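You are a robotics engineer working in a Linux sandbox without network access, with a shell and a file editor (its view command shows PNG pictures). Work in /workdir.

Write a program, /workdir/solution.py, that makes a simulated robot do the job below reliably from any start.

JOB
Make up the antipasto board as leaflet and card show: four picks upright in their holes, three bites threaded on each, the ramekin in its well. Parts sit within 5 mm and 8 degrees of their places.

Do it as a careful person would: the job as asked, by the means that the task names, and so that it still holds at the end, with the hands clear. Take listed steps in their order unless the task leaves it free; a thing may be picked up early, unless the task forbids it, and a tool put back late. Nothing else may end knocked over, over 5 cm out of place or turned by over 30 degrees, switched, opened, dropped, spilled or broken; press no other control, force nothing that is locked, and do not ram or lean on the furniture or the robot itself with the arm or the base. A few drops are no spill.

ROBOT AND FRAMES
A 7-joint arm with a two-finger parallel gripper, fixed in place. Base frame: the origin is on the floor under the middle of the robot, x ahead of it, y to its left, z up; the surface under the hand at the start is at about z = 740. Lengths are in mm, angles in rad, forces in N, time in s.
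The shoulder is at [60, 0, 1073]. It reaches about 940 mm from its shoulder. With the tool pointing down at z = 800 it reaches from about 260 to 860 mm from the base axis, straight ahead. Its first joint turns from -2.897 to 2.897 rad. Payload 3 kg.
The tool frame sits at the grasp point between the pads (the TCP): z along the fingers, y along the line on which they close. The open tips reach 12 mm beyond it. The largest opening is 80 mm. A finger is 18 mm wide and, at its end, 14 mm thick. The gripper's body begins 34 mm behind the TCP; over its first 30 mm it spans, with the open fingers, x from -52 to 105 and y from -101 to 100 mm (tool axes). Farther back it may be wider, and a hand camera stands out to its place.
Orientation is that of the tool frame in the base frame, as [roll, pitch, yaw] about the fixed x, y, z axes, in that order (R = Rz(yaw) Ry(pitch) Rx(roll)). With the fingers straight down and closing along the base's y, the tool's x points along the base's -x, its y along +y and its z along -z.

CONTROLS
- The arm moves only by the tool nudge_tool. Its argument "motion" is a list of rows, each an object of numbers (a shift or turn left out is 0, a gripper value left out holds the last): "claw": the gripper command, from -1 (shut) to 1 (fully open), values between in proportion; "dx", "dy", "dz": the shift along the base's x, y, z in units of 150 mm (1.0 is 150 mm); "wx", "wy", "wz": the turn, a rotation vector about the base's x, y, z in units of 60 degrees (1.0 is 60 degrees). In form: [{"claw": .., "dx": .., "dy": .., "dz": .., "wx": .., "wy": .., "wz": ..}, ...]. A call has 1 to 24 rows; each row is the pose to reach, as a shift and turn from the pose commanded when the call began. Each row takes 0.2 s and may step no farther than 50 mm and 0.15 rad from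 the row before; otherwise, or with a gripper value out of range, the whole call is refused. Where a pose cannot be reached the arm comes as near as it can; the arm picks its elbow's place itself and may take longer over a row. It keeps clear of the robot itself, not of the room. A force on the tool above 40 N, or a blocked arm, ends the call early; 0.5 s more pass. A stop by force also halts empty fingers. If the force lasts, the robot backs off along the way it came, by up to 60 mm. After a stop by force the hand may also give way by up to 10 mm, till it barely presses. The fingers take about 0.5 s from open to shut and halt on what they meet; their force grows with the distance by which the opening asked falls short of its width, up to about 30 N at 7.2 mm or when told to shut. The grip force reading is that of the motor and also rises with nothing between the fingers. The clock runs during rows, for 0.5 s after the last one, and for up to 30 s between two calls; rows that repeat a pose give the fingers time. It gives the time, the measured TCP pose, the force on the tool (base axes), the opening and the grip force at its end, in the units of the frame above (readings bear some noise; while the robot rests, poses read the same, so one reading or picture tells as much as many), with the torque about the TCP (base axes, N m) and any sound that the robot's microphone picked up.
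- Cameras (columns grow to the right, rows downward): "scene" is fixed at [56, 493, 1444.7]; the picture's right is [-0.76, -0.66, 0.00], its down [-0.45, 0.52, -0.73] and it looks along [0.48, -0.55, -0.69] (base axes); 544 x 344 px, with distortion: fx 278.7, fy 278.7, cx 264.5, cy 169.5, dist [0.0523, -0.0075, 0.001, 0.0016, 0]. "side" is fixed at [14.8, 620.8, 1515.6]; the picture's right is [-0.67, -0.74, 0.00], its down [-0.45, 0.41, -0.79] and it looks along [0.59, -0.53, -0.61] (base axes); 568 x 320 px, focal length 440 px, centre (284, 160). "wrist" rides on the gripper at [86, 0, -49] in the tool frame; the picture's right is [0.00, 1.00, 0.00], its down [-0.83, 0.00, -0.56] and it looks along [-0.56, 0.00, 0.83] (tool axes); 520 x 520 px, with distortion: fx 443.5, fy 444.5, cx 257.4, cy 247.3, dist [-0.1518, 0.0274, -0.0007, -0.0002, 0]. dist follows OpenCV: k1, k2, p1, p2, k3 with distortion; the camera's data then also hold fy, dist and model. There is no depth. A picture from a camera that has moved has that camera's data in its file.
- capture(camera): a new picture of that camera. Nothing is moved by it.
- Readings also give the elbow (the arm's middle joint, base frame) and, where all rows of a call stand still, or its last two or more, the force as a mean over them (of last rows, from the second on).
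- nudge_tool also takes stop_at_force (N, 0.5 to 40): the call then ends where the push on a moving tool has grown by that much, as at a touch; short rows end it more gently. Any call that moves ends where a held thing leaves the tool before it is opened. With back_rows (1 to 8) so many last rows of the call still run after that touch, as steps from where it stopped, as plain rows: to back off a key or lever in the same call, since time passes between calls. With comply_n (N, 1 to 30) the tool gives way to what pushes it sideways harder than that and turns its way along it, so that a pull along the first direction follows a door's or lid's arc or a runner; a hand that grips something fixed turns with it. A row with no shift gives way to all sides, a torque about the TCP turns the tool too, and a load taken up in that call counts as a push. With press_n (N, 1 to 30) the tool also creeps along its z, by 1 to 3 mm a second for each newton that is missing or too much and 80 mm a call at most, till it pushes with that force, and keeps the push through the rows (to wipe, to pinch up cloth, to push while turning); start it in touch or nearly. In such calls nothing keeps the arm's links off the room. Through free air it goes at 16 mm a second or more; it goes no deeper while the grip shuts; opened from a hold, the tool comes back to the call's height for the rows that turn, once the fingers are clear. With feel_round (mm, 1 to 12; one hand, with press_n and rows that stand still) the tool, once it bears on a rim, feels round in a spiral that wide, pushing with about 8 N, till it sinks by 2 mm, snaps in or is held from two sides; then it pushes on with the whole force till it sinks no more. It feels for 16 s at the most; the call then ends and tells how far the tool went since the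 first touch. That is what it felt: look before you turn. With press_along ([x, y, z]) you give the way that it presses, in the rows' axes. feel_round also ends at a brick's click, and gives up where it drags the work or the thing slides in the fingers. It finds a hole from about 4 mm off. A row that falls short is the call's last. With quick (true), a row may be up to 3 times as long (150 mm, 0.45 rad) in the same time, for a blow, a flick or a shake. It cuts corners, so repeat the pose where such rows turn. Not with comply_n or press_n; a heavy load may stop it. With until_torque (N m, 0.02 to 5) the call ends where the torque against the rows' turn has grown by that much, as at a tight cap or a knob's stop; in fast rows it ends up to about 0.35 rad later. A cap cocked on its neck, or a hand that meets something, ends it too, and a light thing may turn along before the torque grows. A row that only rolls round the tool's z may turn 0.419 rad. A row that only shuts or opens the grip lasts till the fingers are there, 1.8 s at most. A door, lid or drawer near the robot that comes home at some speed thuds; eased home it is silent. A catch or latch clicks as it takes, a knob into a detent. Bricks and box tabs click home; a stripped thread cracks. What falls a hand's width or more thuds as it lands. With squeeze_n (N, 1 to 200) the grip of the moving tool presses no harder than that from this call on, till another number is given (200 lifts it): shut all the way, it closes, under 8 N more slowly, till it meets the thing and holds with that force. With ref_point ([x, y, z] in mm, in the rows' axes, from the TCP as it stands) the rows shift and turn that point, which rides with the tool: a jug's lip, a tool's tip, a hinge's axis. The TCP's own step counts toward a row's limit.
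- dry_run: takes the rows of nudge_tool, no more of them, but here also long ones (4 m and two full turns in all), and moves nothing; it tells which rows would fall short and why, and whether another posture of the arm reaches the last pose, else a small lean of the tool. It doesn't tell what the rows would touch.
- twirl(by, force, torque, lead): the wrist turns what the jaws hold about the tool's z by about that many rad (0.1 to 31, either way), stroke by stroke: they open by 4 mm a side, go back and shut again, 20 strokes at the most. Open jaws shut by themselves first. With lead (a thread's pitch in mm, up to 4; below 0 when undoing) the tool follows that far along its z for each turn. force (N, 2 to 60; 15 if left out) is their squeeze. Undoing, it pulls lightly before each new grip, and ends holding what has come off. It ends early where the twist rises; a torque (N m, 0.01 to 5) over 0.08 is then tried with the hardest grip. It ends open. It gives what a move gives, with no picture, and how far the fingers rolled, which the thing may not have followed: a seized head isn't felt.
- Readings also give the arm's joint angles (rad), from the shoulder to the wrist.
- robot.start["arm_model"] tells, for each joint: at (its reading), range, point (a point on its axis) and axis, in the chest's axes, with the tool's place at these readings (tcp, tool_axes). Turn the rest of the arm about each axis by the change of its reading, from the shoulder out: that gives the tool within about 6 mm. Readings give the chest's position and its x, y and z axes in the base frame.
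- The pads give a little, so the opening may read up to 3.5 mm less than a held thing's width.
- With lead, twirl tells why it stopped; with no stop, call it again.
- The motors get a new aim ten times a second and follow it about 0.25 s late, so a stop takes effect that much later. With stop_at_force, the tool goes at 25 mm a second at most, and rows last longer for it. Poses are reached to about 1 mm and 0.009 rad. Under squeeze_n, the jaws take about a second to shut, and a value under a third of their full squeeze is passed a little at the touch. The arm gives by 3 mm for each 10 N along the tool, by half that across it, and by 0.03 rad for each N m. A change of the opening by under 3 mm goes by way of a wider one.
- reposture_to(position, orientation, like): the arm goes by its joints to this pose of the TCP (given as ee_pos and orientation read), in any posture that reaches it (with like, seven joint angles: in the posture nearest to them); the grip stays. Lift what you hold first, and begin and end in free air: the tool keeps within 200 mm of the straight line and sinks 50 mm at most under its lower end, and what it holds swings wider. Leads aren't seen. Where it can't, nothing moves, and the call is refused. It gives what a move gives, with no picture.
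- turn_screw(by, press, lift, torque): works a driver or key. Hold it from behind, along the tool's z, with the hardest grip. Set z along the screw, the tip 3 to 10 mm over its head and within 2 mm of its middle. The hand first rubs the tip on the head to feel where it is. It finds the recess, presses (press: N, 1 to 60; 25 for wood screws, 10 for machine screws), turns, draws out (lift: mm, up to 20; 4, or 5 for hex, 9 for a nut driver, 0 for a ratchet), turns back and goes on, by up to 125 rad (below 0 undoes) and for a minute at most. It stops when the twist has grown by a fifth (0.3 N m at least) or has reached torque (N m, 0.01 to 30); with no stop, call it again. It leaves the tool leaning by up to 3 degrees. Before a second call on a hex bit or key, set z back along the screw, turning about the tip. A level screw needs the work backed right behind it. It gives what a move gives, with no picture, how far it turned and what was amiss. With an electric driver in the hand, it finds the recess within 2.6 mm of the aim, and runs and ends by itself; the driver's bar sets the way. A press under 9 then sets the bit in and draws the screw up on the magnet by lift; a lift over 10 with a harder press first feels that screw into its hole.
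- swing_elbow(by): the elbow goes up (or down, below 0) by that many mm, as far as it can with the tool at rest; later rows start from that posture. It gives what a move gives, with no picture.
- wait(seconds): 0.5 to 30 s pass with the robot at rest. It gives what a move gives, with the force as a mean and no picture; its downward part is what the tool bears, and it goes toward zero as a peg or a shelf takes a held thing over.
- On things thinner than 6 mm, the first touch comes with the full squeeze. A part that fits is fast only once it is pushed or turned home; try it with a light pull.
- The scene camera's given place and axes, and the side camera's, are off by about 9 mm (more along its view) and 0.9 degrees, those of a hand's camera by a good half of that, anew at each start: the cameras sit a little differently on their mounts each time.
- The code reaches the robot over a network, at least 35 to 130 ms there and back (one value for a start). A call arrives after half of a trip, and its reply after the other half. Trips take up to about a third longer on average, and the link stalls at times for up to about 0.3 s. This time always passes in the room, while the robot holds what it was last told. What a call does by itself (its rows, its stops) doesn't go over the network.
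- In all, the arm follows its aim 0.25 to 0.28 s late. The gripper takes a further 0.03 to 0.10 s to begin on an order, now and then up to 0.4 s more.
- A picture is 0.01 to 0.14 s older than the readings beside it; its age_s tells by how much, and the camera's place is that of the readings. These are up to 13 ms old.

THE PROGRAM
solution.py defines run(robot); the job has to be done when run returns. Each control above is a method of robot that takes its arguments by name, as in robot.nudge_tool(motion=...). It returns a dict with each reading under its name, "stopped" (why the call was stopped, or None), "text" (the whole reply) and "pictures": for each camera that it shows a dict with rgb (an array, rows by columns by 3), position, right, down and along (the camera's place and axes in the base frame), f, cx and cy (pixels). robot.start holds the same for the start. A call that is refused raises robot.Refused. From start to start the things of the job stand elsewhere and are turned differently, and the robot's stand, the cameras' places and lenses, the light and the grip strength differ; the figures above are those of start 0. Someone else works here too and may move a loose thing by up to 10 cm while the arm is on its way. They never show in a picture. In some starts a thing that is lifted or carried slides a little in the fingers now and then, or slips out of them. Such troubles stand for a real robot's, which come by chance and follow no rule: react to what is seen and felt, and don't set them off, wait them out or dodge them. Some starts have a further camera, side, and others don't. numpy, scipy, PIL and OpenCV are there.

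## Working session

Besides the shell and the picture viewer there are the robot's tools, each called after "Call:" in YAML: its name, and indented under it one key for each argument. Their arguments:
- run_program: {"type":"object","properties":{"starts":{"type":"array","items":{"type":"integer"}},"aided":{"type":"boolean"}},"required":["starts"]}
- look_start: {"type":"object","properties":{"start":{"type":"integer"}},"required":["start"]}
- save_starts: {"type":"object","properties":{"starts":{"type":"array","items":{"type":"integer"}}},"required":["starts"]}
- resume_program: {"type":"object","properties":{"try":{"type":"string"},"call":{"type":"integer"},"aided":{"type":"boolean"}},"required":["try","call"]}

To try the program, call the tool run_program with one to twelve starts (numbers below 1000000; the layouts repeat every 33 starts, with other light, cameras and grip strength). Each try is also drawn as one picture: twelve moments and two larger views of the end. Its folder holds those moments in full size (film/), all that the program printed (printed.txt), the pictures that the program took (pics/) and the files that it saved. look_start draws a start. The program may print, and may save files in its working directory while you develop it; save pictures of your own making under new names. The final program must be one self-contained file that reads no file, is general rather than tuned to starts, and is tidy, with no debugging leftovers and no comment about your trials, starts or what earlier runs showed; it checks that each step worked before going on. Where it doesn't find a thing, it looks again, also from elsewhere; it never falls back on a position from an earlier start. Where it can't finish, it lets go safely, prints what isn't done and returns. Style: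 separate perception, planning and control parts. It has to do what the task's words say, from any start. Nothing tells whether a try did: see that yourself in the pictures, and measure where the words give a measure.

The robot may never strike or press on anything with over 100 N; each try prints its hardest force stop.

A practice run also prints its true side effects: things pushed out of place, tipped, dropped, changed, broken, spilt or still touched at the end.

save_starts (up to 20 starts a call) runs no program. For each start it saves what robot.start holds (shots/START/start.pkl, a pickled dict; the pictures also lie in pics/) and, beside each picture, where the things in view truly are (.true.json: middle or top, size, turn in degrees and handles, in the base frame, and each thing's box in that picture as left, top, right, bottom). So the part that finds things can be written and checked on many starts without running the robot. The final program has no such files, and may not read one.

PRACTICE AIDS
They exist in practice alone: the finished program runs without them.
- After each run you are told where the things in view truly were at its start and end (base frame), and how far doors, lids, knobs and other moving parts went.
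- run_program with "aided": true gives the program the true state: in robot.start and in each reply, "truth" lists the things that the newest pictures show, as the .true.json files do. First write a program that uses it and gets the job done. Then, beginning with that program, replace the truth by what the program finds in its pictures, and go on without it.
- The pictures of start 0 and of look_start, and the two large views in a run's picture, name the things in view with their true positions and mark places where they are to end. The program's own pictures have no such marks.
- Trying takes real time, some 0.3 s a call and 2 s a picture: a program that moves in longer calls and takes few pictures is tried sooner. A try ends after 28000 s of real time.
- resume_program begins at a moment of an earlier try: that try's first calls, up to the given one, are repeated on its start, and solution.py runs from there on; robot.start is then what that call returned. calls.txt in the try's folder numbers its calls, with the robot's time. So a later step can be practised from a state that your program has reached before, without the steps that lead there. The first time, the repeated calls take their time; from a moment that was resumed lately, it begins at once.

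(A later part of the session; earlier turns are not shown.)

Call:
run_program:
  starts: [61,64,65,66,67,68,69,70,71,72,73,85]
  aided: true

```text
start 61: the program ran to its end; ended at 813 s after 404 calls; force stops 0; side effects: none; picture: runs/019_start61/film.png
truly, at the start (base frame, mm): antipasto board middle [548.0, 100.0, 756.0], turned 38.0 degrees; cocktail pick middle [638.0, 426.0, 812.0], turned -115.0 degrees; cocktail pick middle [621.0, 390.0, 812.0], turned -115.0 degrees; cocktail pick middle [604.0, 353.0, 812.0], turned -115.0 degrees; cocktail pick middle [587.0, 317.0, 812.0], turned -115.0 degrees; olive ramekin middle [680.0, 512.0, 757.0], turned -104.0 degrees; mozzarella ball middle [656.0, -155.0, 762.0], turned -155.0 degrees; cherry tomato middle [713.0, -176.0, 762.0], turned 118.0 degrees; green olive middle [770.0, -264.0, 752.0], turned -124.0 degrees; salami chunk middle [425.0, -100.0, 748.0], turned -172.0 degrees; cheese cube middle [508.0, -121.0, 750.0], turned -180.0 degrees; green olive middle [644.0, -214.0, 762.0], turned 102.0 degrees; mozzarella ball middle [860.0, -93.0, 752.0], turned 50.0 degrees; cherry tomato middle [607.0, -297.0, 762.0], turned 35.0 degrees; green olive middle [538.0, -313.0, 762.0], turned 146.0 degrees; salami chunk middle [683.0, -301.0, 758.0], turned 69.0 degrees
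truly, at the end (base frame, mm): antipasto board middle [548.0, 100.0, 756.0], turned 38.0 degrees; cocktail pick middle [587.0, 131.0, 816.0], turned 153.0 degrees; cocktail pick middle [541.0, 95.0, 816.0], turned 157.0 degrees; cocktail pick middle [496.0, 59.0, 816.0], turned -57.0 degrees; cocktail pick middle [450.0, 23.0, 816.0], turned -157.0 degrees; olive ramekin middle [639.0, 171.0, 771.0], turned 73.0 degrees; mozzarella ball middle [450.0, 22.0, 798.0], turned -71.0 degrees; cherry tomato middle [540.0, 95.0, 823.0], turned -172.0 degrees; green olive middle [586.0, 131.0, 834.0], turned -133.0 degrees; salami chunk middle [496.0, 59.0, 794.0], turned 136.0 degrees; cheese cube middle [587.0, 131.0, 812.0], turned -52.0 degrees; green olive middle [496.0, 58.0, 834.0], turned -160.0 degrees; mozzarella ball middle [541.0, 94.0, 798.0], turned -123.0 degrees; cherry tomato middle [450.0, 23.0, 823.0], turned 0.0 degrees; green olive middle [449.0, 23.0, 847.0], turned -161.0 degrees; salami chunk middle [587.0, 131.0, 794.0], turned -176.0 degrees
The board is made up.

start 64: the program ran to its end; ended at 909 s after 453 calls; force stops 0; side effects: none; picture: runs/019_start64/film.png
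truly, at the start (base frame, mm): antipasto board middle [480.0, 203.0, 756.0], turned 5.0 degrees; cocktail pick middle [608.0, 539.0, 812.0], turned -98.0 degrees; cocktail pick middle [603.0, 499.0, 812.0], turned -98.0 degrees; cocktail pick middle [597.0, 460.0, 812.0], turned -98.0 degrees; cocktail pick middle [592.0, 420.0, 812.0], turned -98.0 degrees; olive ramekin middle [480.0, 440.0, 757.0], turned -19.0 degrees; mozzarella ball middle [683.0, -237.0, 762.0], turned 136.0 degrees; cherry tomato middle [509.0, 12.0, 752.0], turned 99.0 degrees; green olive middle [766.0, -190.0, 752.0], turned -153.0 degrees; salami chunk middle [722.0, 20.0, 748.0], turned 122.0 degrees; cheese cube middle [633.0, 61.0, 750.0], turned 111.0 degrees; green olive middle [543.0, -346.0, 752.0], turned -82.0 degrees; mozzarella ball middle [441.0, -14.0, 752.0], turned 4.0 degrees; cherry tomato middle [452.0, -129.0, 752.0], turned -77.0 degrees; green olive middle [662.0, 7.0, 752.0], turned -24.0 degrees; salami chunk middle [710.0, -376.0, 748.0], turned 144.0 degrees
truly, at the end (base frame, mm): antipasto board middle [480.0, 203.0, 756.0], turned 5.0 degrees; cocktail pick middle [529.0, 206.0, 816.0], turned -45.0 degrees; cocktail pick middle [414.0, 197.0, 816.0], turned -166.0 degrees; cocktail pick middle [356.0, 192.0, 816.0], turned -166.0 degrees; cocktail pick middle [471.0, 202.0, 816.0], turned 138.0 degrees; olive ramekin middle [594.0, 212.0, 771.0], turned -99.0 degrees; mozzarella ball middle [472.0, 201.0, 798.0], turned 27.0 degrees; cherry tomato middle [471.0, 203.0, 823.0], turned 168.0 degrees; green olive middle [414.0, 198.0, 834.0], turned -147.0 degrees; salami chunk middle [413.0, 198.0, 794.0], turned -148.0 degrees; cheese cube middle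 [528.0, 206.0, 812.0], turned 95.0 degrees; green olive middle [471.0, 202.0, 847.0], turned -8.0 degrees; mozzarella ball middle [355.0, 192.0, 798.0], turned 55.0 degrees; cherry tomato middle [355.0, 193.0, 823.0], turned -12.0 degrees; green olive middle [355.0, 193.0, 847.0], turned -78.0 degrees; salami chunk middle [529.0, 207.0, 794.0], turned -77.0 degrees
salami on pick 4: the salami has moved
cheese on pick 2: the arm was stopped on its way (stopped in row 7: the held thing left the tool; the commanded pose is now the measured one)
olive on pick 3: the arm was stopped on its way (stopped in row 22: the held thing left the tool; the commanded pose is now the measured one)
olive on pick 3: the arm was stopped on its way (stopped in row 24: the held thing left the tool; the commanded pose is now the measured one)
The board is made up.

start 65: the program ran to its end; ended at 2048 s after 950 calls; force stops 0; side effects: none; picture: runs/019_start65/film.png
truly, at the start (base frame, mm): antipasto board middle [593.0, 100.0, 756.0], turned -90.0 degrees; cocktail pick middle [599.0, 455.0, 812.0], turned -91.0 degrees; cocktail pick middle [598.0, 415.0, 812.0], turned -91.0 degrees; cocktail pick middle [598.0, 375.0, 812.0], turned -91.0 degrees; cocktail pick middle [598.0, 335.0, 812.0], turned -91.0 degrees; olive ramekin middle [676.0, 414.0, 757.0], turned -60.0 degrees; mozzarella ball middle [719.0, -419.0, 752.0], turned 111.0 degrees; cherry tomato middle [851.0, -126.0, 752.0], turned -109.0 degrees; green olive middle [672.0, -385.0, 752.0], turned -150.0 degrees; salami chunk middle [450.0, -186.0, 748.0], turned -113.0 degrees; cheese cube middle [401.0, -252.0, 750.0], turned -139.0 degrees; green olive middle [576.0, -369.0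, 752.0], turned -29.0 degrees; mozzarella ball middle [743.0, -115.0, 752.0], turned 7.0 degrees; cherry tomato middle [452.0, -238.0, 752.0], turned 99.0 degrees; green olive middle [698.0, -335.0, 762.0], turned 168.0 degrees; salami chunk middle [449.0, -3.0, 748.0], turned -64.0 degrees
truly, at the end (base frame, mm): antipasto board middle [593.0, 100.0, 756.0], turned -90.0 degrees; cocktail pick middle [593.0, 109.0, 816.0], turned -22.0 degrees; cocktail pick middle [593.0, 167.0, 816.0], turned 171.0 degrees; cocktail pick middle [649.0, 224.0, 788.0], turned 128.0 degrees; olive ramekin middle [676.0, 414.0, 757.0], turned -60.0 degrees; mozzarella ball middle [593.0, 109.0, 798.0], turned 170.0 degrees; cherry tomato middle [448.0, 223.0, 752.0], turned 93.0 degrees; green olive middle [572.0, 256.0, 782.0], turned -95.0 degrees; salami chunk middle [593.0, 51.0, 794.0], turned -173.0 degrees; cheese cube middle [593.0, 167.0, 812.0], turned -90.0 degrees; green olive middle [597.0, 248.0, 782.0], turned 168.0 degrees; mozzarella ball middle [638.0, 225.0, 786.0], turned 97.0 degrees; cherry tomato middle [593.0, 110.0, 823.0], turned -160.0 degrees; green olive middle [559.0, 209.0, 782.0], turned -127.0 degrees; salami chunk middle [592.0, 167.0, 794.0], turned -34.0 degrees; cheese cube middle [593.0, 50.0, 812.0], turned -1.0 degrees
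tomato on pick 1: it did not end in its place
tomato on pick 1: it did not end in its place
tomato on pick 1: it did not end in its place
tomato on pick 1: it did not end in its place
tomato on pick 1: it did not end in its place
tomato on pick 1: it did not end in its place
tomato on pick 1: it did not end in its place
tomato on pick 1: it did not end in its place
tomato on pick 1: it did not end in its place
olive on pick 1: it did not end in its place
olive on pick 1: it did not end in its place
olive on pick 1: it did not end in its place
olive on pick 1: it did not end in its place
olive on pick 1: could not make out how the olive lies
olive on pick 1: the fingers shut to 0.1 mm, which is not a olive
olive on pick 1: it did not end in its place
olive on pick 1: it did not end in its place
olive on pick 1: it did not end in its place
olive on pick 1: could not make out how the olive lies
olive on pick 1: it did not end in its place
olive on pick 1: the fingers met something beside the olive
olive on pick 1: found no grasp for the olive
olive on pick 1: the fingers met something beside the olive
olive on pick 1: found no grasp for the olive
Giving up: too many setbacks in one step
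Not done: olive on pick 1, olive on pick 2, olive on pick 3, olive on pick 4, ramekin in its well

start 66: the program ran to its end; ended at 863 s after 426 calls; force stops 0; side effects: none; picture: runs/019_start66/film.png
truly, at the start (base frame, mm): antipasto board middle [686.0, 152.0, 756.0], turned 99.0 degrees; cocktail pick middle [638.0, 513.0, 812.0], turned -105.0 degrees; cocktail pick middle [628.0, 474.0, 812.0], turned -105.0 degrees; cocktail pick middle [617.0, 435.0, 812.0], turned -105.0 degrees; cocktail pick middle [607.0, 397.0, 812.0], turned -105.0 degrees; olive ramekin middle [791.0, 507.0, 757.0], turned 7.0 degrees; mozzarella ball middle [717.0, -271.0, 762.0], turned -9.0 degrees; cherry tomato middle [721.0, -376.0, 752.0], turned -49.0 degrees; green olive middle [523.0, -177.0, 752.0], turned -41.0 degrees; salami chunk middle [586.0, -206.0, 758.0], turned -76.0 degrees; cheese cube middle [498.0, -110.0, 750.0], turned -133.0 degrees; green olive middle [497.0, 212.0, 752.0], turned -100.0 degrees; mozzarella ball middle [826.0, -227.0, 752.0], turned -163.0 degrees; cherry tomato middle [810.0, -157.0, 752.0], turned 47.0 degrees; green olive middle [555.0, 117.0, 752.0], turned -175.0 degrees; salami chunk middle [637.0, -348.0, 748.0], turned 129.0 degrees
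truly, at the end (base frame, mm): antipasto board middle [686.0, 152.0, 756.0], turned 99.0 degrees; cocktail pick middle [679.0, 200.0, 816.0], turned 152.0 degrees; cocktail pick middle [688.0, 143.0, 816.0], turned 164.0 degrees; cocktail pick middle [697.0, 86.0, 816.0], turned 146.0 degrees; cocktail pick middle [705.0, 28.0, 816.0], turned -145.0 degrees; olive ramekin middle [668.0, 264.0, 771.0], turned -126.0 degrees; mozzarella ball middle [705.0, 29.0, 798.0], turned -60.0 degrees; cherry tomato middle [687.0, 143.0, 823.0], turned 122.0 degrees; green olive middle [705.0, 29.0, 847.0], turned -47.0 degrees; salami chunk middle [696.0, 86.0, 794.0], turned -158.0 degrees; cheese cube middle [696.0, 85.0, 812.0], turned 99.0 degrees; green olive middle [678.0, 201.0, 834.0], turned -137.0 degrees; mozzarella ball middle [687.0, 143.0, 798.0], turned -170.0 degrees; cherry tomato middle [706.0, 29.0, 823.0], turned 25.0 degrees; green olive middle [697.0, 86.0, 834.0], turned -135.0 degrees; salami chunk middle [679.0, 200.0, 794.0], turned 117.0 degrees
tomato on pick 1: the arm was stopped on its way (stopped in row 24: the held thing left the tool; the commanded pose is now the measured one)
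tomato on pick 3: the arm was stopped on its way (stopped in row 24: the held thing left the tool; the commanded pose is now the measured one)
The board is made up.

start 67: the program ran to its end; ended at 785 s after 387 calls; force stops 0; side effects: none; picture: runs/019_start67/film.png
truly, at the start (base frame, mm): antipasto board middle [435.0, 181.0, 756.0], turned -3.0 degrees; cocktail pick middle [530.0, 625.0, 812.0], turned -80.0 degrees; cocktail pick middle [536.0, 586.0, 812.0], turned -80.0 degrees; cocktail pick middle [543.0, 546.0, 812.0], turned -80.0 degrees; cocktail pick middle [550.0, 507.0, 812.0], turned -80.0 degrees; olive ramekin middle [537.0, 316.0, 757.0], turned -141.0 degrees; mozzarella ball middle [705.0, 37.0, 762.0], turned 130.0 degrees; cherry tomato middle [763.0, -133.0, 752.0], turned 177.0 degrees; green olive middle [731.0, 93.0, 752.0], turned -157.0 degrees; salami chunk middle [456.0, 70.0, 748.0], turned 54.0 degrees; cheese cube middle [533.0, -136.0, 760.0], turned 62.0 degrees; green olive middle [658.0, 36.0, 762.0], turned 68.0 degrees; mozzarella ball middle [456.0, -241.0, 752.0], turned 136.0 degrees; cherry tomato middle [615.0, -48.0, 762.0], turned 132.0 degrees; green olive middle [596.0, -279.0, 752.0], turned 124.0 degrees; salami chunk middle [708.0, -250.0, 748.0], turned -93.0 degrees
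truly, at the end (base frame, mm): antipasto board middle [435.0, 181.0, 756.0], turned -3.0 degrees; cocktail pick middle [484.0, 178.0, 816.0], turned 179.0 degrees; cocktail pick middle [426.0, 181.0, 816.0], turned -11.0 degrees; cocktail pick middle [368.0, 184.0, 816.0], turned -36.0 degrees; cocktail pick middle [310.0, 187.0, 816.0], turned -42.0 degrees; olive ramekin middle [550.0, 174.0, 771.0], turned 147.0 degrees; mozzarella ball middle [426.0, 181.0, 798.0], turned 157.0 degrees; cherry tomato middle [426.0, 182.0, 823.0], turned 173.0 degrees; green olive middle [426.0, 182.0, 847.0], turned 171.0 degrees; salami chunk middle [369.0, 184.0, 794.0], turned 96.0 degrees; cheese cube middle [368.0, 184.0, 812.0], turned 87.0 degrees; green olive middle [368.0, 184.0, 834.0], turned -10.0 degrees; mozzarella ball middle [309.0, 187.0, 798.0], turned -94.0 degrees; cherry tomato middle [311.0, 188.0, 823.0], turned 146.0 degrees; green olive middle [309.0, 187.0, 847.0], turned 150.0 degrees; salami chunk middle [484.0, 178.0, 794.0], turned -126.0 degrees
The board is made up.

start 68: the program ran to its end; ended at 732 s after 374 calls; force stops 0; side effects: none; picture: runs/019_start68/film.png
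truly, at the start (base frame, mm): antipasto board middle [586.0, 57.0, 756.0], turned -98.0 degrees; cocktail pick middle [526.0, 402.0, 812.0], turned -80.0 degrees; cocktail pick middle [533.0, 362.0, 812.0], turned -80.0 degrees; cocktail pick middle [540.0, 323.0, 812.0], turned -80.0 degrees; cocktail pick middle [546.0, 283.0, 812.0], turned -80.0 degrees; olive ramekin middle [664.0, 382.0, 757.0], turned 27.0 degrees; mozzarella ball middle [721.0, 152.0, 752.0], turned 94.0 degrees; cherry tomato middle [762.0, -428.0, 752.0], turned -25.0 degrees; green olive middle [467.0, -183.0, 752.0], turned -134.0 degrees; salami chunk middle [649.0, -411.0, 748.0], turned 179.0 degrees; cheese cube middle [693.0, -159.0, 760.0], turned 25.0 degrees; green olive middle [778.0, -224.0, 752.0], turned 154.0 degrees; mozzarella ball middle [758.0, -100.0, 752.0], turned -5.0 degrees; cherry tomato middle [663.0, -477.0, 752.0], turned -32.0 degrees; green olive middle [805.0, -270.0, 752.0], turned 14.0 degrees; salami chunk middle [623.0, -243.0, 758.0], turned 108.0 degrees
truly, at the end (base frame, mm): antipasto board middle [586.0, 57.0, 756.0], turned -98.0 degrees; cocktail pick middle [578.0, 9.0, 816.0], turned -28.0 degrees; cocktail pick middle [596.0, 123.0, 816.0], turned -2.0 degrees; cocktail pick middle [587.0, 66.0, 816.0], turned -46.0 degrees; cocktail pick middle [605.0, 181.0, 816.0], turned 176.0 degrees; olive ramekin middle [568.0, -57.0, 771.0], turned 11.0 degrees; mozzarella ball middle [588.0, 67.0, 798.0], turned -10.0 degrees; cherry tomato middle [588.0, 67.0, 823.0], turned 72.0 degrees; green olive middle [604.0, 181.0, 847.0], turned -113.0 degrees; salami chunk middle [597.0, 124.0, 794.0], turned -47.0 degrees; cheese cube middle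 [579.0, 9.0, 812.0], turned -9.0 degrees; green olive middle [587.0, 67.0, 847.0], turned -125.0 degrees; mozzarella ball middle [605.0, 181.0, 798.0], turned -14.0 degrees; cherry tomato middle [605.0, 181.0, 823.0], turned 79.0 degrees; green olive middle [578.0, 9.0, 834.0], turned 111.0 degrees; salami chunk middle [579.0, 9.0, 794.0], turned -140.0 degrees
The board is made up.

start 69: the program ran to its end; ended at 789 s after 386 calls; force stops 0; side effects: none; picture: runs/019_start69/film.png
truly, at the start (base frame, mm): antipasto board middle [491.0, 171.0, 756.0], turned -179.0 degrees; cocktail pick middle [541.0, 496.0, 812.0], turned -94.0 degrees; cocktail pick middle [538.0, 456.0, 812.0], turned -94.0 degrees; cocktail pick middle [535.0, 416.0, 812.0], turned -94.0 degrees; cocktail pick middle [532.0, 376.0, 812.0], turned -94.0 degrees; olive ramekin middle [673.0, 324.0, 757.0], turned 178.0 degrees; mozzarella ball middle [821.0, -182.0, 752.0], turned -24.0 degrees; cherry tomato middle [625.0, 54.0, 752.0], turned 61.0 degrees; green olive middle [471.0, -313.0, 752.0], turned -25.0 degrees; salami chunk middle [423.0, -149.0, 748.0], turned -49.0 degrees; cheese cube middle [813.0, -271.0, 750.0], turned 127.0 degrees; green olive middle [693.0, 66.0, 752.0], turned 83.0 degrees; mozzarella ball middle [600.0, -124.0, 762.0], turned -40.0 degrees; cherry tomato middle [459.0, -13.0, 752.0], turned 168.0 degrees; green olive middle [709.0, 9.0, 752.0], turned -66.0 degrees; salami chunk middle [694.0, -333.0, 748.0], turned -178.0 degrees
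truly, at the end (base frame, mm): antipasto board middle [491.0, 171.0, 756.0], turned -179.0 degrees; cocktail pick middle [442.0, 171.0, 816.0], turned 160.0 degrees; cocktail pick middle [500.0, 171.0, 816.0], turned 174.0 degrees; cocktail pick middle [616.0, 174.0, 816.0], turned -124.0 degrees; cocktail pick middle [558.0, 172.0, 816.0], turned 172.0 degrees; olive ramekin middle [377.0, 168.0, 771.0], turned 145.0 degrees; mozzarella ball middle [499.0, 171.0, 798.0], turned 37.0 degrees; cherry tomato middle [500.0, 170.0, 823.0], turned 2.0 degrees; green olive middle [617.0, 174.0, 847.0], turned -23.0 degrees; salami chunk middle [557.0, 172.0, 794.0], turned -47.0 degrees; cheese cube middle [558.0, 171.0, 812.0], turned -179.0 degrees; green olive middle [558.0, 172.0, 834.0], turned 24.0 degrees; mozzarella ball middle [617.0, 174.0, 798.0], turned -85.0 degrees; cherry tomato middle [616.0, 174.0, 823.0], turned 109.0 degrees; green olive middle [500.0, 171.0, 847.0], turned -139.0 degrees; salami chunk middle [442.0, 170.0, 794.0], turned 153.0 degrees
cheese on pick 2: the cheese has moved
The board is made up.

start 70: the program ran to its end; ended at 778 s after 390 calls; force stops 0; side effects: none; picture: runs/019_start70/film.png
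truly, at the start (base frame, mm): antipasto board middle [543.0, 223.0, 756.0], turned 170.0 degrees; cocktail pick middle [664.0, 548.0, 812.0], turned -111.0 degrees; cocktail pick middle [649.0, 511.0, 812.0], turned -111.0 degrees; cocktail pick middle [635.0, 474.0, 812.0], turned -111.0 degrees; cocktail pick middle [621.0, 437.0, 812.0], turned -111.0 degrees; olive ramekin middle [526.0, 470.0, 757.0], turned 163.0 degrees; mozzarella ball middle [520.0, 90.0, 752.0], turned 74.0 degrees; cherry tomato middle [589.0, 57.0, 752.0], turned 146.0 degrees; green olive middle [590.0, -294.0, 752.0], turned -141.0 degrees; salami chunk middle [516.0, -222.0, 753.0], turned 159.0 degrees; cheese cube middle [576.0, -28.0, 760.0], turned 168.0 degrees; green olive middle [720.0, 80.0, 752.0], turned 73.0 degrees; mozzarella ball middle [362.0, -106.0, 752.0], turned 83.0 degrees; cherry tomato middle [676.0, -38.0, 762.0], turned 18.0 degrees; green olive middle [756.0, -184.0, 752.0], turned -78.0 degrees; salami chunk middle [660.0, -306.0, 748.0], turned 18.0 degrees
truly, at the end (base frame, mm): antipasto board middle [543.0, 223.0, 756.0], turned 170.0 degrees; cocktail pick middle [495.0, 231.0, 816.0], turned 100.0 degrees; cocktail pick middle [552.0, 221.0, 816.0], turned -123.0 degrees; cocktail pick middle [609.0, 211.0, 816.0], turned 178.0 degrees; cocktail pick middle [666.0, 201.0, 816.0], turned 58.0 degrees; olive ramekin middle [430.0, 245.0, 771.0], turned 107.0 degrees; mozzarella ball middle [666.0, 201.0, 798.0], turned 63.0 degrees; cherry tomato middle [666.0, 200.0, 823.0], turned 164.0 degrees; green olive middle [495.0, 232.0, 834.0], turned -2.0 degrees; salami chunk middle [608.0, 211.0, 794.0], turned -120.0 degrees; cheese cube middle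 [608.0, 212.0, 812.0], turned 170.0 degrees; green olive middle [553.0, 221.0, 847.0], turned 63.0 degrees; mozzarella ball middle [552.0, 222.0, 798.0], turned 58.0 degrees; cherry tomato middle [552.0, 221.0, 823.0], turned -23.0 degrees; green olive middle [609.0, 210.0, 834.0], turned -74.0 degrees; salami chunk middle [495.0, 231.0, 794.0], turned 37.0 degrees
salami on pick 4: the fingers shut to 0.2 mm, which is not a salami
The board is made up.

start 71: the program ran to its end; ended at 692 s after 362 calls; force stops 0; side effects: none; picture: runs/019_start71/film.png
truly, at the start (base frame, mm): antipasto board middle [545.0, 75.0, 756.0], turned 155.0 degrees; cocktail pick middle [498.0, 459.0, 812.0], turned -112.0 degrees; cocktail pick middle [483.0, 422.0, 812.0], turned -112.0 degrees; cocktail pick middle [468.0, 385.0, 812.0], turned -112.0 degrees; cocktail pick middle [453.0, 348.0, 812.0], turned -112.0 degrees; olive ramekin middle [677.0, 417.0, 757.0], turned -93.0 degrees; mozzarella ball middle [761.0, -324.0, 752.0], turned 130.0 degrees; cherry tomato middle [762.0, -180.0, 752.0], turned -96.0 degrees; green olive middle [612.0, -187.0, 762.0], turned -161.0 degrees; salami chunk middle [562.0, -389.0, 748.0], turned -122.0 degrees; cheese cube middle [493.0, -231.0, 750.0], turned 5.0 degrees; green olive middle [694.0, -309.0, 762.0], turned 46.0 degrees; mozzarella ball middle [696.0, -258.0, 762.0], turned 132.0 degrees; cherry tomato middle [689.0, -118.0, 762.0], turned -60.0 degrees; green olive middle [378.0, -136.0, 752.0], turned -72.0 degrees; salami chunk middle [634.0, -418.0, 748.0], turned -76.0 degrees
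truly, at the end (base frame, mm): antipasto board middle [545.0, 75.0, 756.0], turned 155.0 degrees; cocktail pick middle [500.0, 96.0, 816.0], turned 136.0 degrees; cocktail pick middle [553.0, 72.0, 816.0], turned 160.0 degrees; cocktail pick middle [605.0, 46.0, 816.0], turned 138.0 degrees; cocktail pick middle [657.0, 21.0, 816.0], turned 41.0 degrees; olive ramekin middle [441.0, 125.0, 771.0], turned -167.0 degrees; mozzarella ball middle [553.0, 72.0, 798.0], turned 136.0 degrees; cherry tomato middle [657.0, 21.0, 823.0], turned -107.0 degrees; green olive middle [499.0, 96.0, 834.0], turned 98.0 degrees; salami chunk middle [605.0, 47.0, 794.0], turned -12.0 degrees; cheese cube middle [499.0, 96.0, 812.0], turned 65.0 degrees; green olive middle [657.0, 21.0, 847.0], turned 35.0 degrees; mozzarella ball middle [657.0, 22.0, 798.0], turned 77.0 degrees; cherry tomato middle [553.0, 71.0, 823.0], turned -85.0 degrees; green olive middle [606.0, 47.0, 834.0], turned -142.0 degrees; salami chunk middle [501.0, 96.0, 794.0], turned -87.0 degrees
The board is made up.

start 72: the program ran to its end; ended at 714 s after 362 calls; force stops 0; side effects: none; picture: runs/019_start72/film.png
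truly, at the start (base frame, mm): antipasto board middle [283.0, 508.0, 756.0], turned 51.0 degrees; cocktail pick middle [-54.0, 788.0, 812.0], turned -15.0 degrees; cocktail pick middle [-15.0, 778.0, 812.0], turned -15.0 degrees; cocktail pick middle [23.0, 767.0, 812.0], turned -15.0 degrees; cocktail pick middle [62.0, 757.0, 812.0], turned -15.0 degrees; olive ramekin middle [266.0, 726.0, 757.0], turned 127.0 degrees; mozzarella ball middle [210.0, 789.0, 752.0], turned -111.0 degrees; cherry tomato middle [724.0, 419.0, 752.0], turned 84.0 degrees; green olive middle [663.0, 531.0, 750.0], turned 121.0 degrees; salami chunk middle [412.0, 235.0, 748.0], turned -88.0 degrees; cheese cube middle [345.0, 372.0, 750.0], turned -109.0 degrees; green olive middle [446.0, 344.0, 752.0], turned -20.0 degrees; mozzarella ball middle [497.0, 206.0, 752.0], turned 113.0 degrees; cherry tomato middle [506.0, 532.0, 762.0], turned -119.0 degrees; green olive middle [687.0, 315.0, 752.0], turned -38.0 degrees; salami chunk middle [584.0, 535.0, 758.0], turned -149.0 degrees
truly, at the end (base frame, mm): antipasto board middle [283.0, 508.0, 756.0], turned 51.0 degrees; cocktail pick middle [314.0, 546.0, 816.0], turned -22.0 degrees; cocktail pick middle [278.0, 501.0, 816.0], turned 41.0 degrees; olive ramekin middle [355.0, 598.0, 771.0], turned 61.0 degrees; mozzarella ball middle [206.0, 409.0, 798.0], turned -30.0 degrees; cherry tomato middle [277.0, 501.0, 823.0], turned 62.0 degrees; green olive middle [314.0, 546.0, 834.0], turned 100.0 degrees; salami chunk middle [314.0, 546.0, 794.0], turned 97.0 degrees; cheese cube middle [241.0, 455.0, 812.0], turned -127.0 degrees; green olive middle [206.0, 410.0, 847.0], turned 46.0 degrees; mozzarella ball middle [277.0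, 501.0, 798.0], turned 119.0 degrees; cherry tomato middle [205.0, 410.0, 823.0], turned -128.0 degrees; green olive middle [241.0, 457.0, 834.0], turned -77.0 degrees; salami chunk middle [241.0, 455.0, 794.0], turned -113.0 degrees; cheese cube middle [314.0, 545.0, 812.0], turned 51.0 degrees; green olive middle [278.0, 500.0, 847.0], turned 89.0 degrees
The board is made up.

start 73: the program ran to its end; ended at 763 s after 388 calls; force stops 0; side effects: none; picture: runs/019_start73/film.png
truly, at the start (base frame, mm): antipasto board middle [604.0, 158.0, 756.0], turned -96.0 degrees; cocktail pick middle [453.0, 425.0, 812.0], turned -78.0 degrees; cocktail pick middle [461.0, 385.0, 812.0], turned -78.0 degrees; cocktail pick middle [470.0, 346.0, 812.0], turned -78.0 degrees; cocktail pick middle [478.0, 307.0, 812.0], turned -78.0 degrees; olive ramekin middle [621.0, 499.0, 757.0], turned -70.0 degrees; mozzarella ball middle [459.0, 109.0, 752.0], turned 62.0 degrees; cherry tomato middle [626.0, -239.0, 762.0], turned 163.0 degrees; green olive middle [379.0, -70.0, 752.0], turned -97.0 degrees; salami chunk middle [541.0, -299.0, 748.0], turned 147.0 degrees; cheese cube middle [485.0, -279.0, 750.0], turned 71.0 degrees; green olive middle [508.0, -182.0, 750.0], turned 100.0 degrees; mozzarella ball middle [535.0, -103.0, 762.0], turned -22.0 degrees; cherry tomato middle [760.0, -272.0, 752.0], turned -44.0 degrees; green olive middle [562.0, -237.0, 762.0], turned 129.0 degrees; salami chunk middle [403.0, -292.0, 748.0], turned 59.0 degrees
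truly, at the end (base frame, mm): antipasto board middle [604.0, 158.0, 756.0], turned -96.0 degrees; cocktail pick middle [599.0, 109.0, 816.0], turned 163.0 degrees; cocktail pick middle [605.0, 167.0, 816.0], turned -3.0 degrees; cocktail pick middle [610.0, 224.0, 816.0], turned -177.0 degrees; cocktail pick middle [615.0, 283.0, 816.0], turned -122.0 degrees; olive ramekin middle [593.0, 44.0, 771.0], turned -108.0 degrees; mozzarella ball middle [616.0, 283.0, 798.0], turned 42.0 degrees; cherry tomato middle [605.0, 167.0, 823.0], turned 158.0 degrees; green olive middle [599.0, 109.0, 834.0], turned -177.0 degrees; salami chunk middle [599.0, 110.0, 794.0], turned 66.0 degrees; cheese cube middle [598.0, 109.0, 812.0], turned 84.0 degrees; green olive middle [611.0, 224.0, 834.0], turned -60.0 degrees; mozzarella ball middle [604.0, 167.0, 798.0], turned 63.0 degrees; cherry tomato middle [616.0, 283.0, 823.0], turned -50.0 degrees; green olive middle [605.0, 167.0, 847.0], turned 153.0 degrees; salami chunk middle [610.0, 224.0, 794.0], turned 143.0 degrees
tomato on pick 3: the tomato has moved
The board is made up.

start 85: the program ran to its end; ended at 833 s after 412 calls; force stops 0; side effects: none; picture: runs/019_start85/film.png
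truly, at the start (base frame, mm): antipasto board middle [604.0, 111.0, 756.0], turned 84.0 degrees; cocktail pick middle [671.0, 410.0, 812.0], turned -98.0 degrees; cocktail pick middle [666.0, 370.0, 812.0], turned -98.0 degrees; olive ramekin middle [541.0, 393.0, 757.0], turned 56.0 degrees; mozzarella ball middle [710.0, -364.0, 752.0], turned -81.0 degrees; cherry tomato middle [741.0, 166.0, 752.0], turned 18.0 degrees; green olive middle [403.0, -263.0, 752.0], turned -162.0 degrees; salami chunk middle [477.0, -69.0, 748.0], turned 118.0 degrees; cheese cube middle [833.0, -362.0, 750.0], turned -131.0 degrees; green olive middle [583.0, -94.0, 762.0], turned -43.0 degrees; mozzarella ball middle [613.0, -209.0, 762.0], turned 111.0 degrees; cherry tomato middle [827.0, -285.0, 752.0], turned 5.0 degrees; green olive middle [509.0, -213.0, 752.0], turned -172.0 degrees; salami chunk middle [817.0, -226.0, 748.0], turned 86.0 degrees; cheese cube middle [674.0, -296.0, 760.0], turned 28.0 degrees; green olive middle [706.0, 44.0, 752.0], turned 172.0 degrees
truly, at the end (base frame, mm): antipasto board middle [604.0, 111.0, 756.0], turned 84.0 degrees; cocktail pick middle [609.0, 159.0, 816.0], turned 166.0 degrees; cocktail pick middle [603.0, 102.0, 816.0], turned -41.0 degrees; olive ramekin middle [616.0, 225.0, 771.0], turned -47.0 degrees; mozzarella ball middle [603.0, 102.0, 798.0], turned 33.0 degrees; cherry tomato middle [593.0, -13.0, 823.0], turned -138.0 degrees; green olive middle [604.0, 102.0, 847.0], turned -138.0 degrees; salami chunk middle [598.0, 44.0, 794.0], turned 143.0 degrees; cheese cube middle [610.0, 160.0, 812.0], turned 85.0 degrees; green olive middle [592.0, -13.0, 847.0], turned -110.0 degrees; mozzarella ball middle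 [593.0, -13.0, 798.0], turned -149.0 degrees; cherry tomato middle [603.0, 102.0, 823.0], turned 103.0 degrees; green olive middle [610.0, 159.0, 834.0], turned -165.0 degrees; salami chunk middle [609.0, 159.0, 794.0], turned -176.0 degrees; cheese cube middle [597.0, 45.0, 812.0], turned -5.0 degrees; green olive middle [599.0, 44.0, 834.0], turned 137.0 degrees
cheese on pick 4: the arm was stopped on its way (stopped in row 17: the held thing left the tool; the commanded pose is now the measured one)
The board is made up.
```

```bash
cd /workdir; ls runs | tail -15; wc -l src/*.py; cat src/p4_job.py
```

```text
017_start62
017_start63
018_start52
019_start61
019_start64
019_start65
019_start66
019_start67
019_start68
019_start69
019_start70
019_start71
019_start72
019_start73
019_start85
  267 src/p0_model.py
  645 src/p1_percep.py
  399 src/p2_plan.py
  119 src/p3_control.py
  423 src/p4_job.py
 1853 total


# ======================================================================================
# The job
# ======================================================================================

class Job:
    """Surveys the table, then fills the leaflet's places step by step and checks each."""

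    SETBACKS_PER_STEP = 14

    def __init__(self, robot):
        self.arm, self.world = Arm(robot), World()
        self.camera = Camera(robot.start["pictures"]["wrist"], self.arm.pose)
        self.planner = Planner(Kinematics(robot.start), self.camera, self.world)
        self.load = None        # kind of the thing in the fingers and its pose in the tool frame
        self.grasp = None       # how it was taken
        self.bearings = []      # directions in which the table lies
        self.searches = 0

    def run(self):
        for attempts_left in (2, 1, 0):
            try:
                self.survey()
                break
            except Setback:
                if not attempts_left:
                    raise
        for step in self.world.steps:
            self.fill(step)

    # ---- moving and looking

    @property
    def twist(self):
        return polar(self.arm.aim)[3]

    def go(self, goal):
        corners = self.planner.route(self.arm.aim, goal, self.arm.span, self.load)
        if corners is None:
            raise Setback("found no free route")
        self.arm.move(corners, *((30.0, 0.11) if self.load else ()))

    def view(self):
        return View(self.camera, self.arm.picture(), self.arm.pose, self.arm.opening)

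    def look_at(self, target, distance, unlike=(), twist=None, tilt=0.0):
        """A view of a point from about a distance, and from another side than the views in `unlike`."""
        twist = np.clip(self.twist, -1.2, 0.8) if twist is None else twist
        lowest = TABLE_Z + 160 + self.load[1][2, 3] + self.load[0].height / 2 if self.load else 0.0
        pose = self.planner.view(target, distance, twist, self.arm.span, unlike, tilt, lowest)
        if pose is None:
            raise Setback("found no place to look from")
        self.go(pose)
        return self.view()

    def overview(self, bearing, near=False):
        """A view from high up toward one bearing: of the whole table's depth, or of its near part."""
        pose = from_polar((430, bearing, 1090, 0, 0, -0.5, 0) if near else (400, bearing, 1130, 0, 0, -0.05, 0))
        if self.world.board is None:
            self.arm.move([pose])
        else:
            self.go(pose)
        view = self.view()
        self.arm.straighten_elbow()
        return view

    # ---- getting to know the table

    def sweep(self):
        """Overviews to both sides for as long as the table goes on."""
        first = float(np.clip(polar(self.arm.aim)[1], -0.9, 1.2))
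        views = {first: self.overview(first)}
        for side in (-1, 1) if first < 0.2 else (1, -1):
            bearing = first
            while abs(bearing + 0.48 * side - 0.2) < 1.75:
                ahead = [(*(SHOULDER + r * np.array([np.cos(bearing + side * a), np.sin(bearing + side * a)])), TABLE_Z)
                         for r in np.arange(480, 720, 15) for a in (0.3, 0.34, 0.38)]
                if not table_goes_on(views[bearing], np.array(ahead)):
                    break
                bearing += 0.48 * side
                views[bearing] = self.overview(bearing)
        self.bearings = sorted(views)
        return list(views.values())

    def survey(self):
        """Finds the furniture, calibrates the camera on the board and lists the loose things."""
        world = self.world
        self.arm.asked_opening = Arm.FULL_OPENING
        views = self.sweep()
        board = find_board(views)
        if board is None:
            views += [self.overview(bearing + 0.24, near=True) for bearing in self.bearings[:-1]]
            board = find_board(views)
        if board is None:
            raise Setback("the board is nowhere to be seen")
        world.board, world.table = board, find_table(views)
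        self.map_table(views)
        self.calibrate(views)
        self.map_table(views)

    def map_table(self, views):
        world = self.world
        world.panels, world.prep = find_panels(views, world.board), find_slab(views, PREP_BODY, PREP_SIZE)
        world.things = []
        for view in views:
            update_things(world, view)

    def calibrate(self, overviews):
        """Views the board from four sides and fits the camera's mount to them."""
        views = []
        for twist, distance, along in ((0.0, 290, 0), (1.3, 210, -50), (-1.2, 210, 50), (-2.5, 250, 0)):
            target = transform(self.world.board, np.array([[along, 0, 0]]))[0]
            views.append(self.look_at(target, distance, views, twist))
        mount = self.camera.mount
        for board in (self.world.board, self.world.board @ yawed(np.pi)):
            pose = calibrate(views, overviews, board)
            if pose is not None:
                self.world.board, self.camera.slack = pose, 1.5
                return
            self.camera.mount = mount
        raise Setback("the board's holes do not fit their model")

    def search(self):
        """Looks over the whole table again, each time from other places."""
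        self.searches += 1
        offset, near = (0.0, 0.24, -0.12, 0.12)[self.searches // 2 % 4], self.searches % 2 == 1
        for bearing in sorted(self.bearings, reverse=polar(self.arm.aim)[1] > np.mean(self.bearings)):
            view = self.overview(np.clip(bearing + offset, self.bearings[0], self.bearings[-1]), near)
            update_things(self.world, view)

    def relocate_board(self):
        """Finds the board again after it has been moved."""
        world = self.world
        bearing = polar(world.board @ FINGERS_DOWN)[1]
        self.rise_clear(1000)
        views = [self.overview(bearing + offset) for offset in (-0.2, 0.2)]
        pose = find_slab(views, BOARD_BODY, BOARD_SIZE)
        if pose is None:
            raise Setback("the board is nowhere to be seen")
        known, world.board = world.board, pose if pose[:3, 0] @ world.board[:3, 0] > 0 else pose @ yawed(np.pi)
        for twist in (0.6, -0.6):
            views.append(self.look_at(world.board[:3, 3], 300, views[2:], twist))
        pose = fit(views, board_patches(world), world.board, level_spread(5, 0.03), (10, 5, 3, 2)).pose
        moved = norm(transform(pose, BOARD_BODY.points) - transform(known, BOARD_BODY.points)).max() > 2.5
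        world.board = pose if moved else known

    # ---- one step of the leaflet

    def fill(self, step):
        """Fills the places of one step, trying again after each setback."""
        for _ in range(len(step) + self.SETBACKS_PER_STEP):
            slot = None
            try:
                self.free_hand()
                slot, thing = self.next_part(step)
                if self.pick_up(thing, slot):
                    self.put_in(slot)
            except Setback as setback:
                print(f"{slot.label if slot else 'next part'}: {setback}")
                self.arm.forget_aim()
            if all(slot.filled for slot in step):
                return
        raise Setback("too many setbacks in one step")

    def next_part(self, step):
        """An empty place of the step and a loose thing for it, from a new search if need be."""
        for looks_left in (3, 2, 1, 0):
            choices = [(slot, thing) for slot, thing in product(step, self.world.things)
                       if not slot.filled and thing.kind is slot.kind]
            slot, thing = min(choices, default=(None, None), key=lambda choice: (choice[1].failures, choice[1].missed))
            if thing and (thing.failures < 3 or looks_left < 3):
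                thing.failures += 1
                return slot, thing
            if looks_left:
                self.search()
        raise Setback("cannot find it on the table")

    # ---- taking a thing

    def examine(self, thing):
        """Looks at a thing from two sides. Gives it, or the one of its kind that is now nearest, with the views."""
        views = []
        for _ in range(5):
            middle = (thing.middle + thing.position) / 2
            view = self.look_at(middle, 300 if thing.missed else 185 if thing.kind in BITES else 230, views)
            was_missed = thing.missed
            update_things(self.world, view)
            seen = [t for t in self.world.things
                    if t.kind is thing.kind and not t.missed and norm(t.position - thing.position) < 160]
            if seen and (thing.missed or was_missed):
                thing, views = min(seen, key=lambda t: norm(t.position - thing.position)), []
            elif thing.missed > 1:
                break
            else:
                views.append(view)
                if len(views) > 1 and not thing.missed:
                    return thing, views[-2:]
        raise Setback(f"the {thing.kind.name} is not where it was")

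    def pick_up(self, thing, slot):
        """Measures a thing, takes it and lifts it. Tells whether the grasp suits its place too."""
        arm, kind = self.arm, thing.kind
        arm.asked_opening = jaw_opening(kind)
        thing, views = self.examine(thing)
        self.mind_posture()
        arm.straighten_elbow()
        result = measure(views, thing)
        if result.share < 0.35:
            raise Setback(f"could not make out how the {kind.name} lies")
        thing.pose = result.pose
        fitting = self.planner.grasp(thing, slot, self.twist)
        grasp = fitting or self.planner.makeshift_grasp(thing, self.twist)
        if grasp is None:
            raise Setback(f"found no grasp for the {kind.name}")
        self.reach_round(thing, grasp)
        arm.set_fingers(0, squeeze_n=kind.squeeze)
        if not (self.holds(kind) if fitting else arm.grips_something()):
            raise Setback(f"the fingers shut to {arm.opening:.1f} mm, which is not a {kind.name}")
        self.world.things.remove(thing)
        if stands_in_socket(kind, thing.pose):
            self.world.sockets.append(thing.position)
        self.load, self.grasp = (kind, grasp.held), grasp
        if fitting:
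            self.check_load(self.view(), (0.6, 0.2, 0.004))
        arm.rise(45, 12.0)
        return fitting is not None

    def reach_round(self, thing, grasp):
        """Lowers the open fingers round a thing, after a last look that it is still there."""
        arm, kind = self.arm, thing.kind
        self.go(shifted(grasp.tool, 50 * UP))
        check = fit_outline(self.view(), kind, grasp.thing)
        shift = (check.pose - grasp.thing)[:3, 3]
        if check.share < 0.25 or norm(shift) > 4:
            raise Setback(f"the {kind.name} has moved")
        grasp.tool, grasp.thing = shifted(grasp.tool, shift / 2), shifted(grasp.thing, shift / 2)
        thing.tried.append(grasp.tool)
        arm.move([shifted(grasp.tool, 36 * UP)])
        if arm.lower(grasp.tool[2, 3], 4.0, 4.0) > 3.0:
            raise Setback(f"the fingers met something beside the {kind.name}")
        grasp.tool = arm.pose

    def holds(self, kind):
        return max(1.0, 0.95 * kind.width - 4) < self.arm.opening < kind.width + 2

    def check_load(self, view, spread):
        """Makes sure that the thing is still held and measures how it sits in the fingers."""
        kind, held = self.load
        if not self.holds(kind):
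            raise Setback(f"the {kind.name} slipped out of the fingers")
        result = measure_held(view, kind, held, spread)
        if result.share > 0.3:
            self.load = (kind, inverse(view.tool) @ result.pose)

    # ---- putting a thing in its place

    def put_in(self, slot):
        """Carries the held thing over its place, works it in, lets go and checks it."""
        arm, kind, slipped = self.arm, slot.kind, False
        try:
            goal, view = self.hover(slot)
            if kind in BITES:
                self.thread(slot, goal, view)
            else:
                self.insert(kind, goal)
        except Setback:
            if norm((arm.pose @ self.load[1] - self.world.board @ slot.pose)[:2, 3]) > 30 or arm.grips_something():
                raise
            slipped = True      # right over its place, so it may have fallen in
        arm.set_fingers(jaw_opening(kind))
        self.load, slot.filled = None, True
        self.rise_clear(self.world.board[2, 3] + PICK_TIP + 45)
        if not self.sees_in_place(slot, 2 if slipped else 1):
            slot.filled = False
            self.note_fallen(kind, self.world.board @ slot.pose)
            raise Setback("it did not end in its place")

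    def sees_in_place(self, slot, times):
        """Whether a thing shows in its place so many times, in up to four views from different sides."""
        place, views = self.world.board @ slot.pose, [self.view()]
        while sum(sits_in_place(view, slot.kind, place) for view in views) < times:
            if len(views) > 3:
                return False
            try:
                views.append(self.look_at(place[:3, 3], 230, views, tilt=-0.2))
            except Setback:
                views.append(self.view())
        return True

    def tool_for(self, goal, height=0.0):
        """Tool pose that holds the load at a height over a goal."""
        return shifted(goal, height * UP) @ inverse(self.load[1])

    def over_the_tips(self, goal):
        """How far above its goal the load is well over the picks."""
        return self.world.board[2, 3] + PICK_TIP + 26 - (goal[2, 3] - self.load[0].height / 2)

    def hover(self, slot):
        """Brings the load over its place and looks at it and the board. Gives its goal and that view."""
        for relocated in (False, True):
            seat = self.planner.placing(slot, self.load[1])
            if seat is None:
                raise Setback(f"cannot reach the place with the {slot.kind.name} held like this")
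            goal = seat @ self.load[1]
            self.go(self.tool_for(goal, self.over_the_tips(goal)))
            view = self.view()
            self.check_load(view, (0.3, 2.5, 0.008))
            if relocated or board_is_still_there(view, self.world):
                return goal, view
            self.relocate_board()

    def insert(self, kind, goal):
        """Lowers a pick or the ramekin into its hole, trying round about where it meets the rim."""
        arm = self.arm
        depth = self.world.board[2, 3] - (goal[2, 3] - kind.height / 2)
        for offset in [0, 0, *search_ring(1.0), *search_ring(2.0), *search_ring(3.2)]:
            aim = shifted(goal, offset)
            arm.move([self.tool_for(aim, depth + 6)], 25.0)
            seat = self.tool_for(aim)[2, 3]
            left = arm.lower(seat - 2, 4.0, 1.5) - 2
            if 2 < left < depth - 0.7:
                left = arm.lower(seat - 2, 9.0, 1.5) - 2
            if not self.holds(kind):
                raise Setback(f"the {kind.name} slipped out of the fingers")
            if left < depth - 10:
                return
            if left > depth - 0.7:      # it stands on the board, which tells how far it hangs down
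                self.load = (kind, inverse(arm.aim) @ shifted(arm.aim @ self.load[1], (depth - left) * UP))
            arm.rise(depth + 6, 8.0)
            self.check_load(self.view(), (0.3, 2.5, 0.01))
        raise Setback(f"the {kind.name} would not go in")

    def thread(self, slot, goal, view):
        """Lowers a bite gently over the tip of its pick, and measures both anew where it meets the tip."""
        arm, kind, views = self.arm, slot.kind, [view]
        mouth = self.world.board[2, 3] + PICK_TIP - (goal[2, 3] - kind.height / 2)
        for offset in [0, 0, *search_ring(2.0)[:4]]:
            aim = shifted(goal, measure_tip(views, self.world.board, slot) + offset)
            arm.move([self.tool_for(aim, mouth + 5)], 25.0)
            seat = self.tool_for(aim)[2, 3]
            if arm.lower(seat + mouth - 9, 2.5, 1.0) < 1.5 and arm.lower(seat, 4.0, 2.5) < mouth - kind.height + 2:
                if not self.holds(kind):
                    raise Setback(f"the {kind.name} slipped out of the fingers")
                return
            arm.rise(self.tool_for(goal, self.over_the_tips(goal))[2, 3] - arm.aim[2, 3], 10.0)
            over = arm.aim.copy()
            views = []
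            for aside in (40, 0):
                self.go(over @ make_pose((0, aside, 0)))
                views.append(self.view())
            self.check_load(views[-1], (0.5, 2.5, 0.3))
            if norm(turn_between(self.grasp.held, self.load[1])) > 0.2:
                raise Setback(f"the {kind.name} has turned in the fingers")
        raise Setback(f"the {kind.name} would not go on its pick")

    # ---- getting out of trouble

    def rise_clear(self, z):
        if self.arm.aim[2, 3] < z - 3:
            self.arm.rise(z - self.arm.aim[2, 3])

    def free_hand(self):
        """Leaves the hand empty and over everything on the table."""
        arm = self.arm
        if self.load and not arm.grips_something():
            self.note_fallen(self.load[0], arm.aim)
            self.load = None
        elif not self.load and arm.asked_opening == 0:
            arm.set_fingers(arm.opening + 13)
        self.mind_posture()
        if self.load:
            self.set_down()
        self.rise_clear(TABLE_Z + 180)

    def note_fallen(self, kind, pose):
        """Notes that a thing is to be looked for on the table under a pose."""
        self.world.things.append(Thing(kind, make_pose((*pose[:2, 3], TABLE_Z + kind.height / 2)), missed=1))

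    def mind_posture(self):
        """Brings a contorted arm back into the posture that the planner counts on, high over the table."""
        if not self.arm.is_contorted:
            return
        rest = from_polar((530, polar(self.arm.aim)[1], TABLE_Z + 360, 0, 0, 0, 0))
        with suppress(Setback):
            self.rise_clear(TABLE_Z + 260)
        with suppress(Setback):
            self.go(rest)
        self.arm.reposture(rest, self.planner.kinematics.joints_for(rest[None])[0][0])

    def set_down(self):
        """Puts the held thing down on a free spot; a pick from the stand goes back there."""
        arm, (kind, held) = self.arm, self.load
        self.rise_clear(TABLE_Z + 180 + held[2, 3] + kind.height / 2)
        spot = None if stands_in_socket(kind, self.grasp.thing) else self.planner.parking(kind, self.grasp)
        spot = self.grasp.thing @ inverse(held) if spot is None else spot
        self.go(shifted(spot, 30 * UP))
        arm.lower(spot[2, 3] - 1, 3.0, 2.0)
        arm.set_fingers(jaw_opening(kind))
        self.world.things.append(Thing(kind, arm.pose @ held))
        self.load = None

    def finish(self):
        """Takes the hand well away from the board and says what is done."""
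        for _ in range(3):
            try:
                self.free_hand()
                self.rise_clear(TABLE_Z + 260)
                break
            except Setback as setback:
                print(f"clearing the hand: {setback}")
                self.arm.forget_aim()
        missing = [slot.label for slot in self.world.slots if not slot.filled]
        print("Not done: " + ", ".join(missing) if missing else "The board is made up.")


def run(robot):
    job = Job(robot)
    try:
        job.run()
    except Exception as error:      # whatever went wrong, the hand must still let go and get clear
        print(f"Giving up: {error}")
    job.finish()
```

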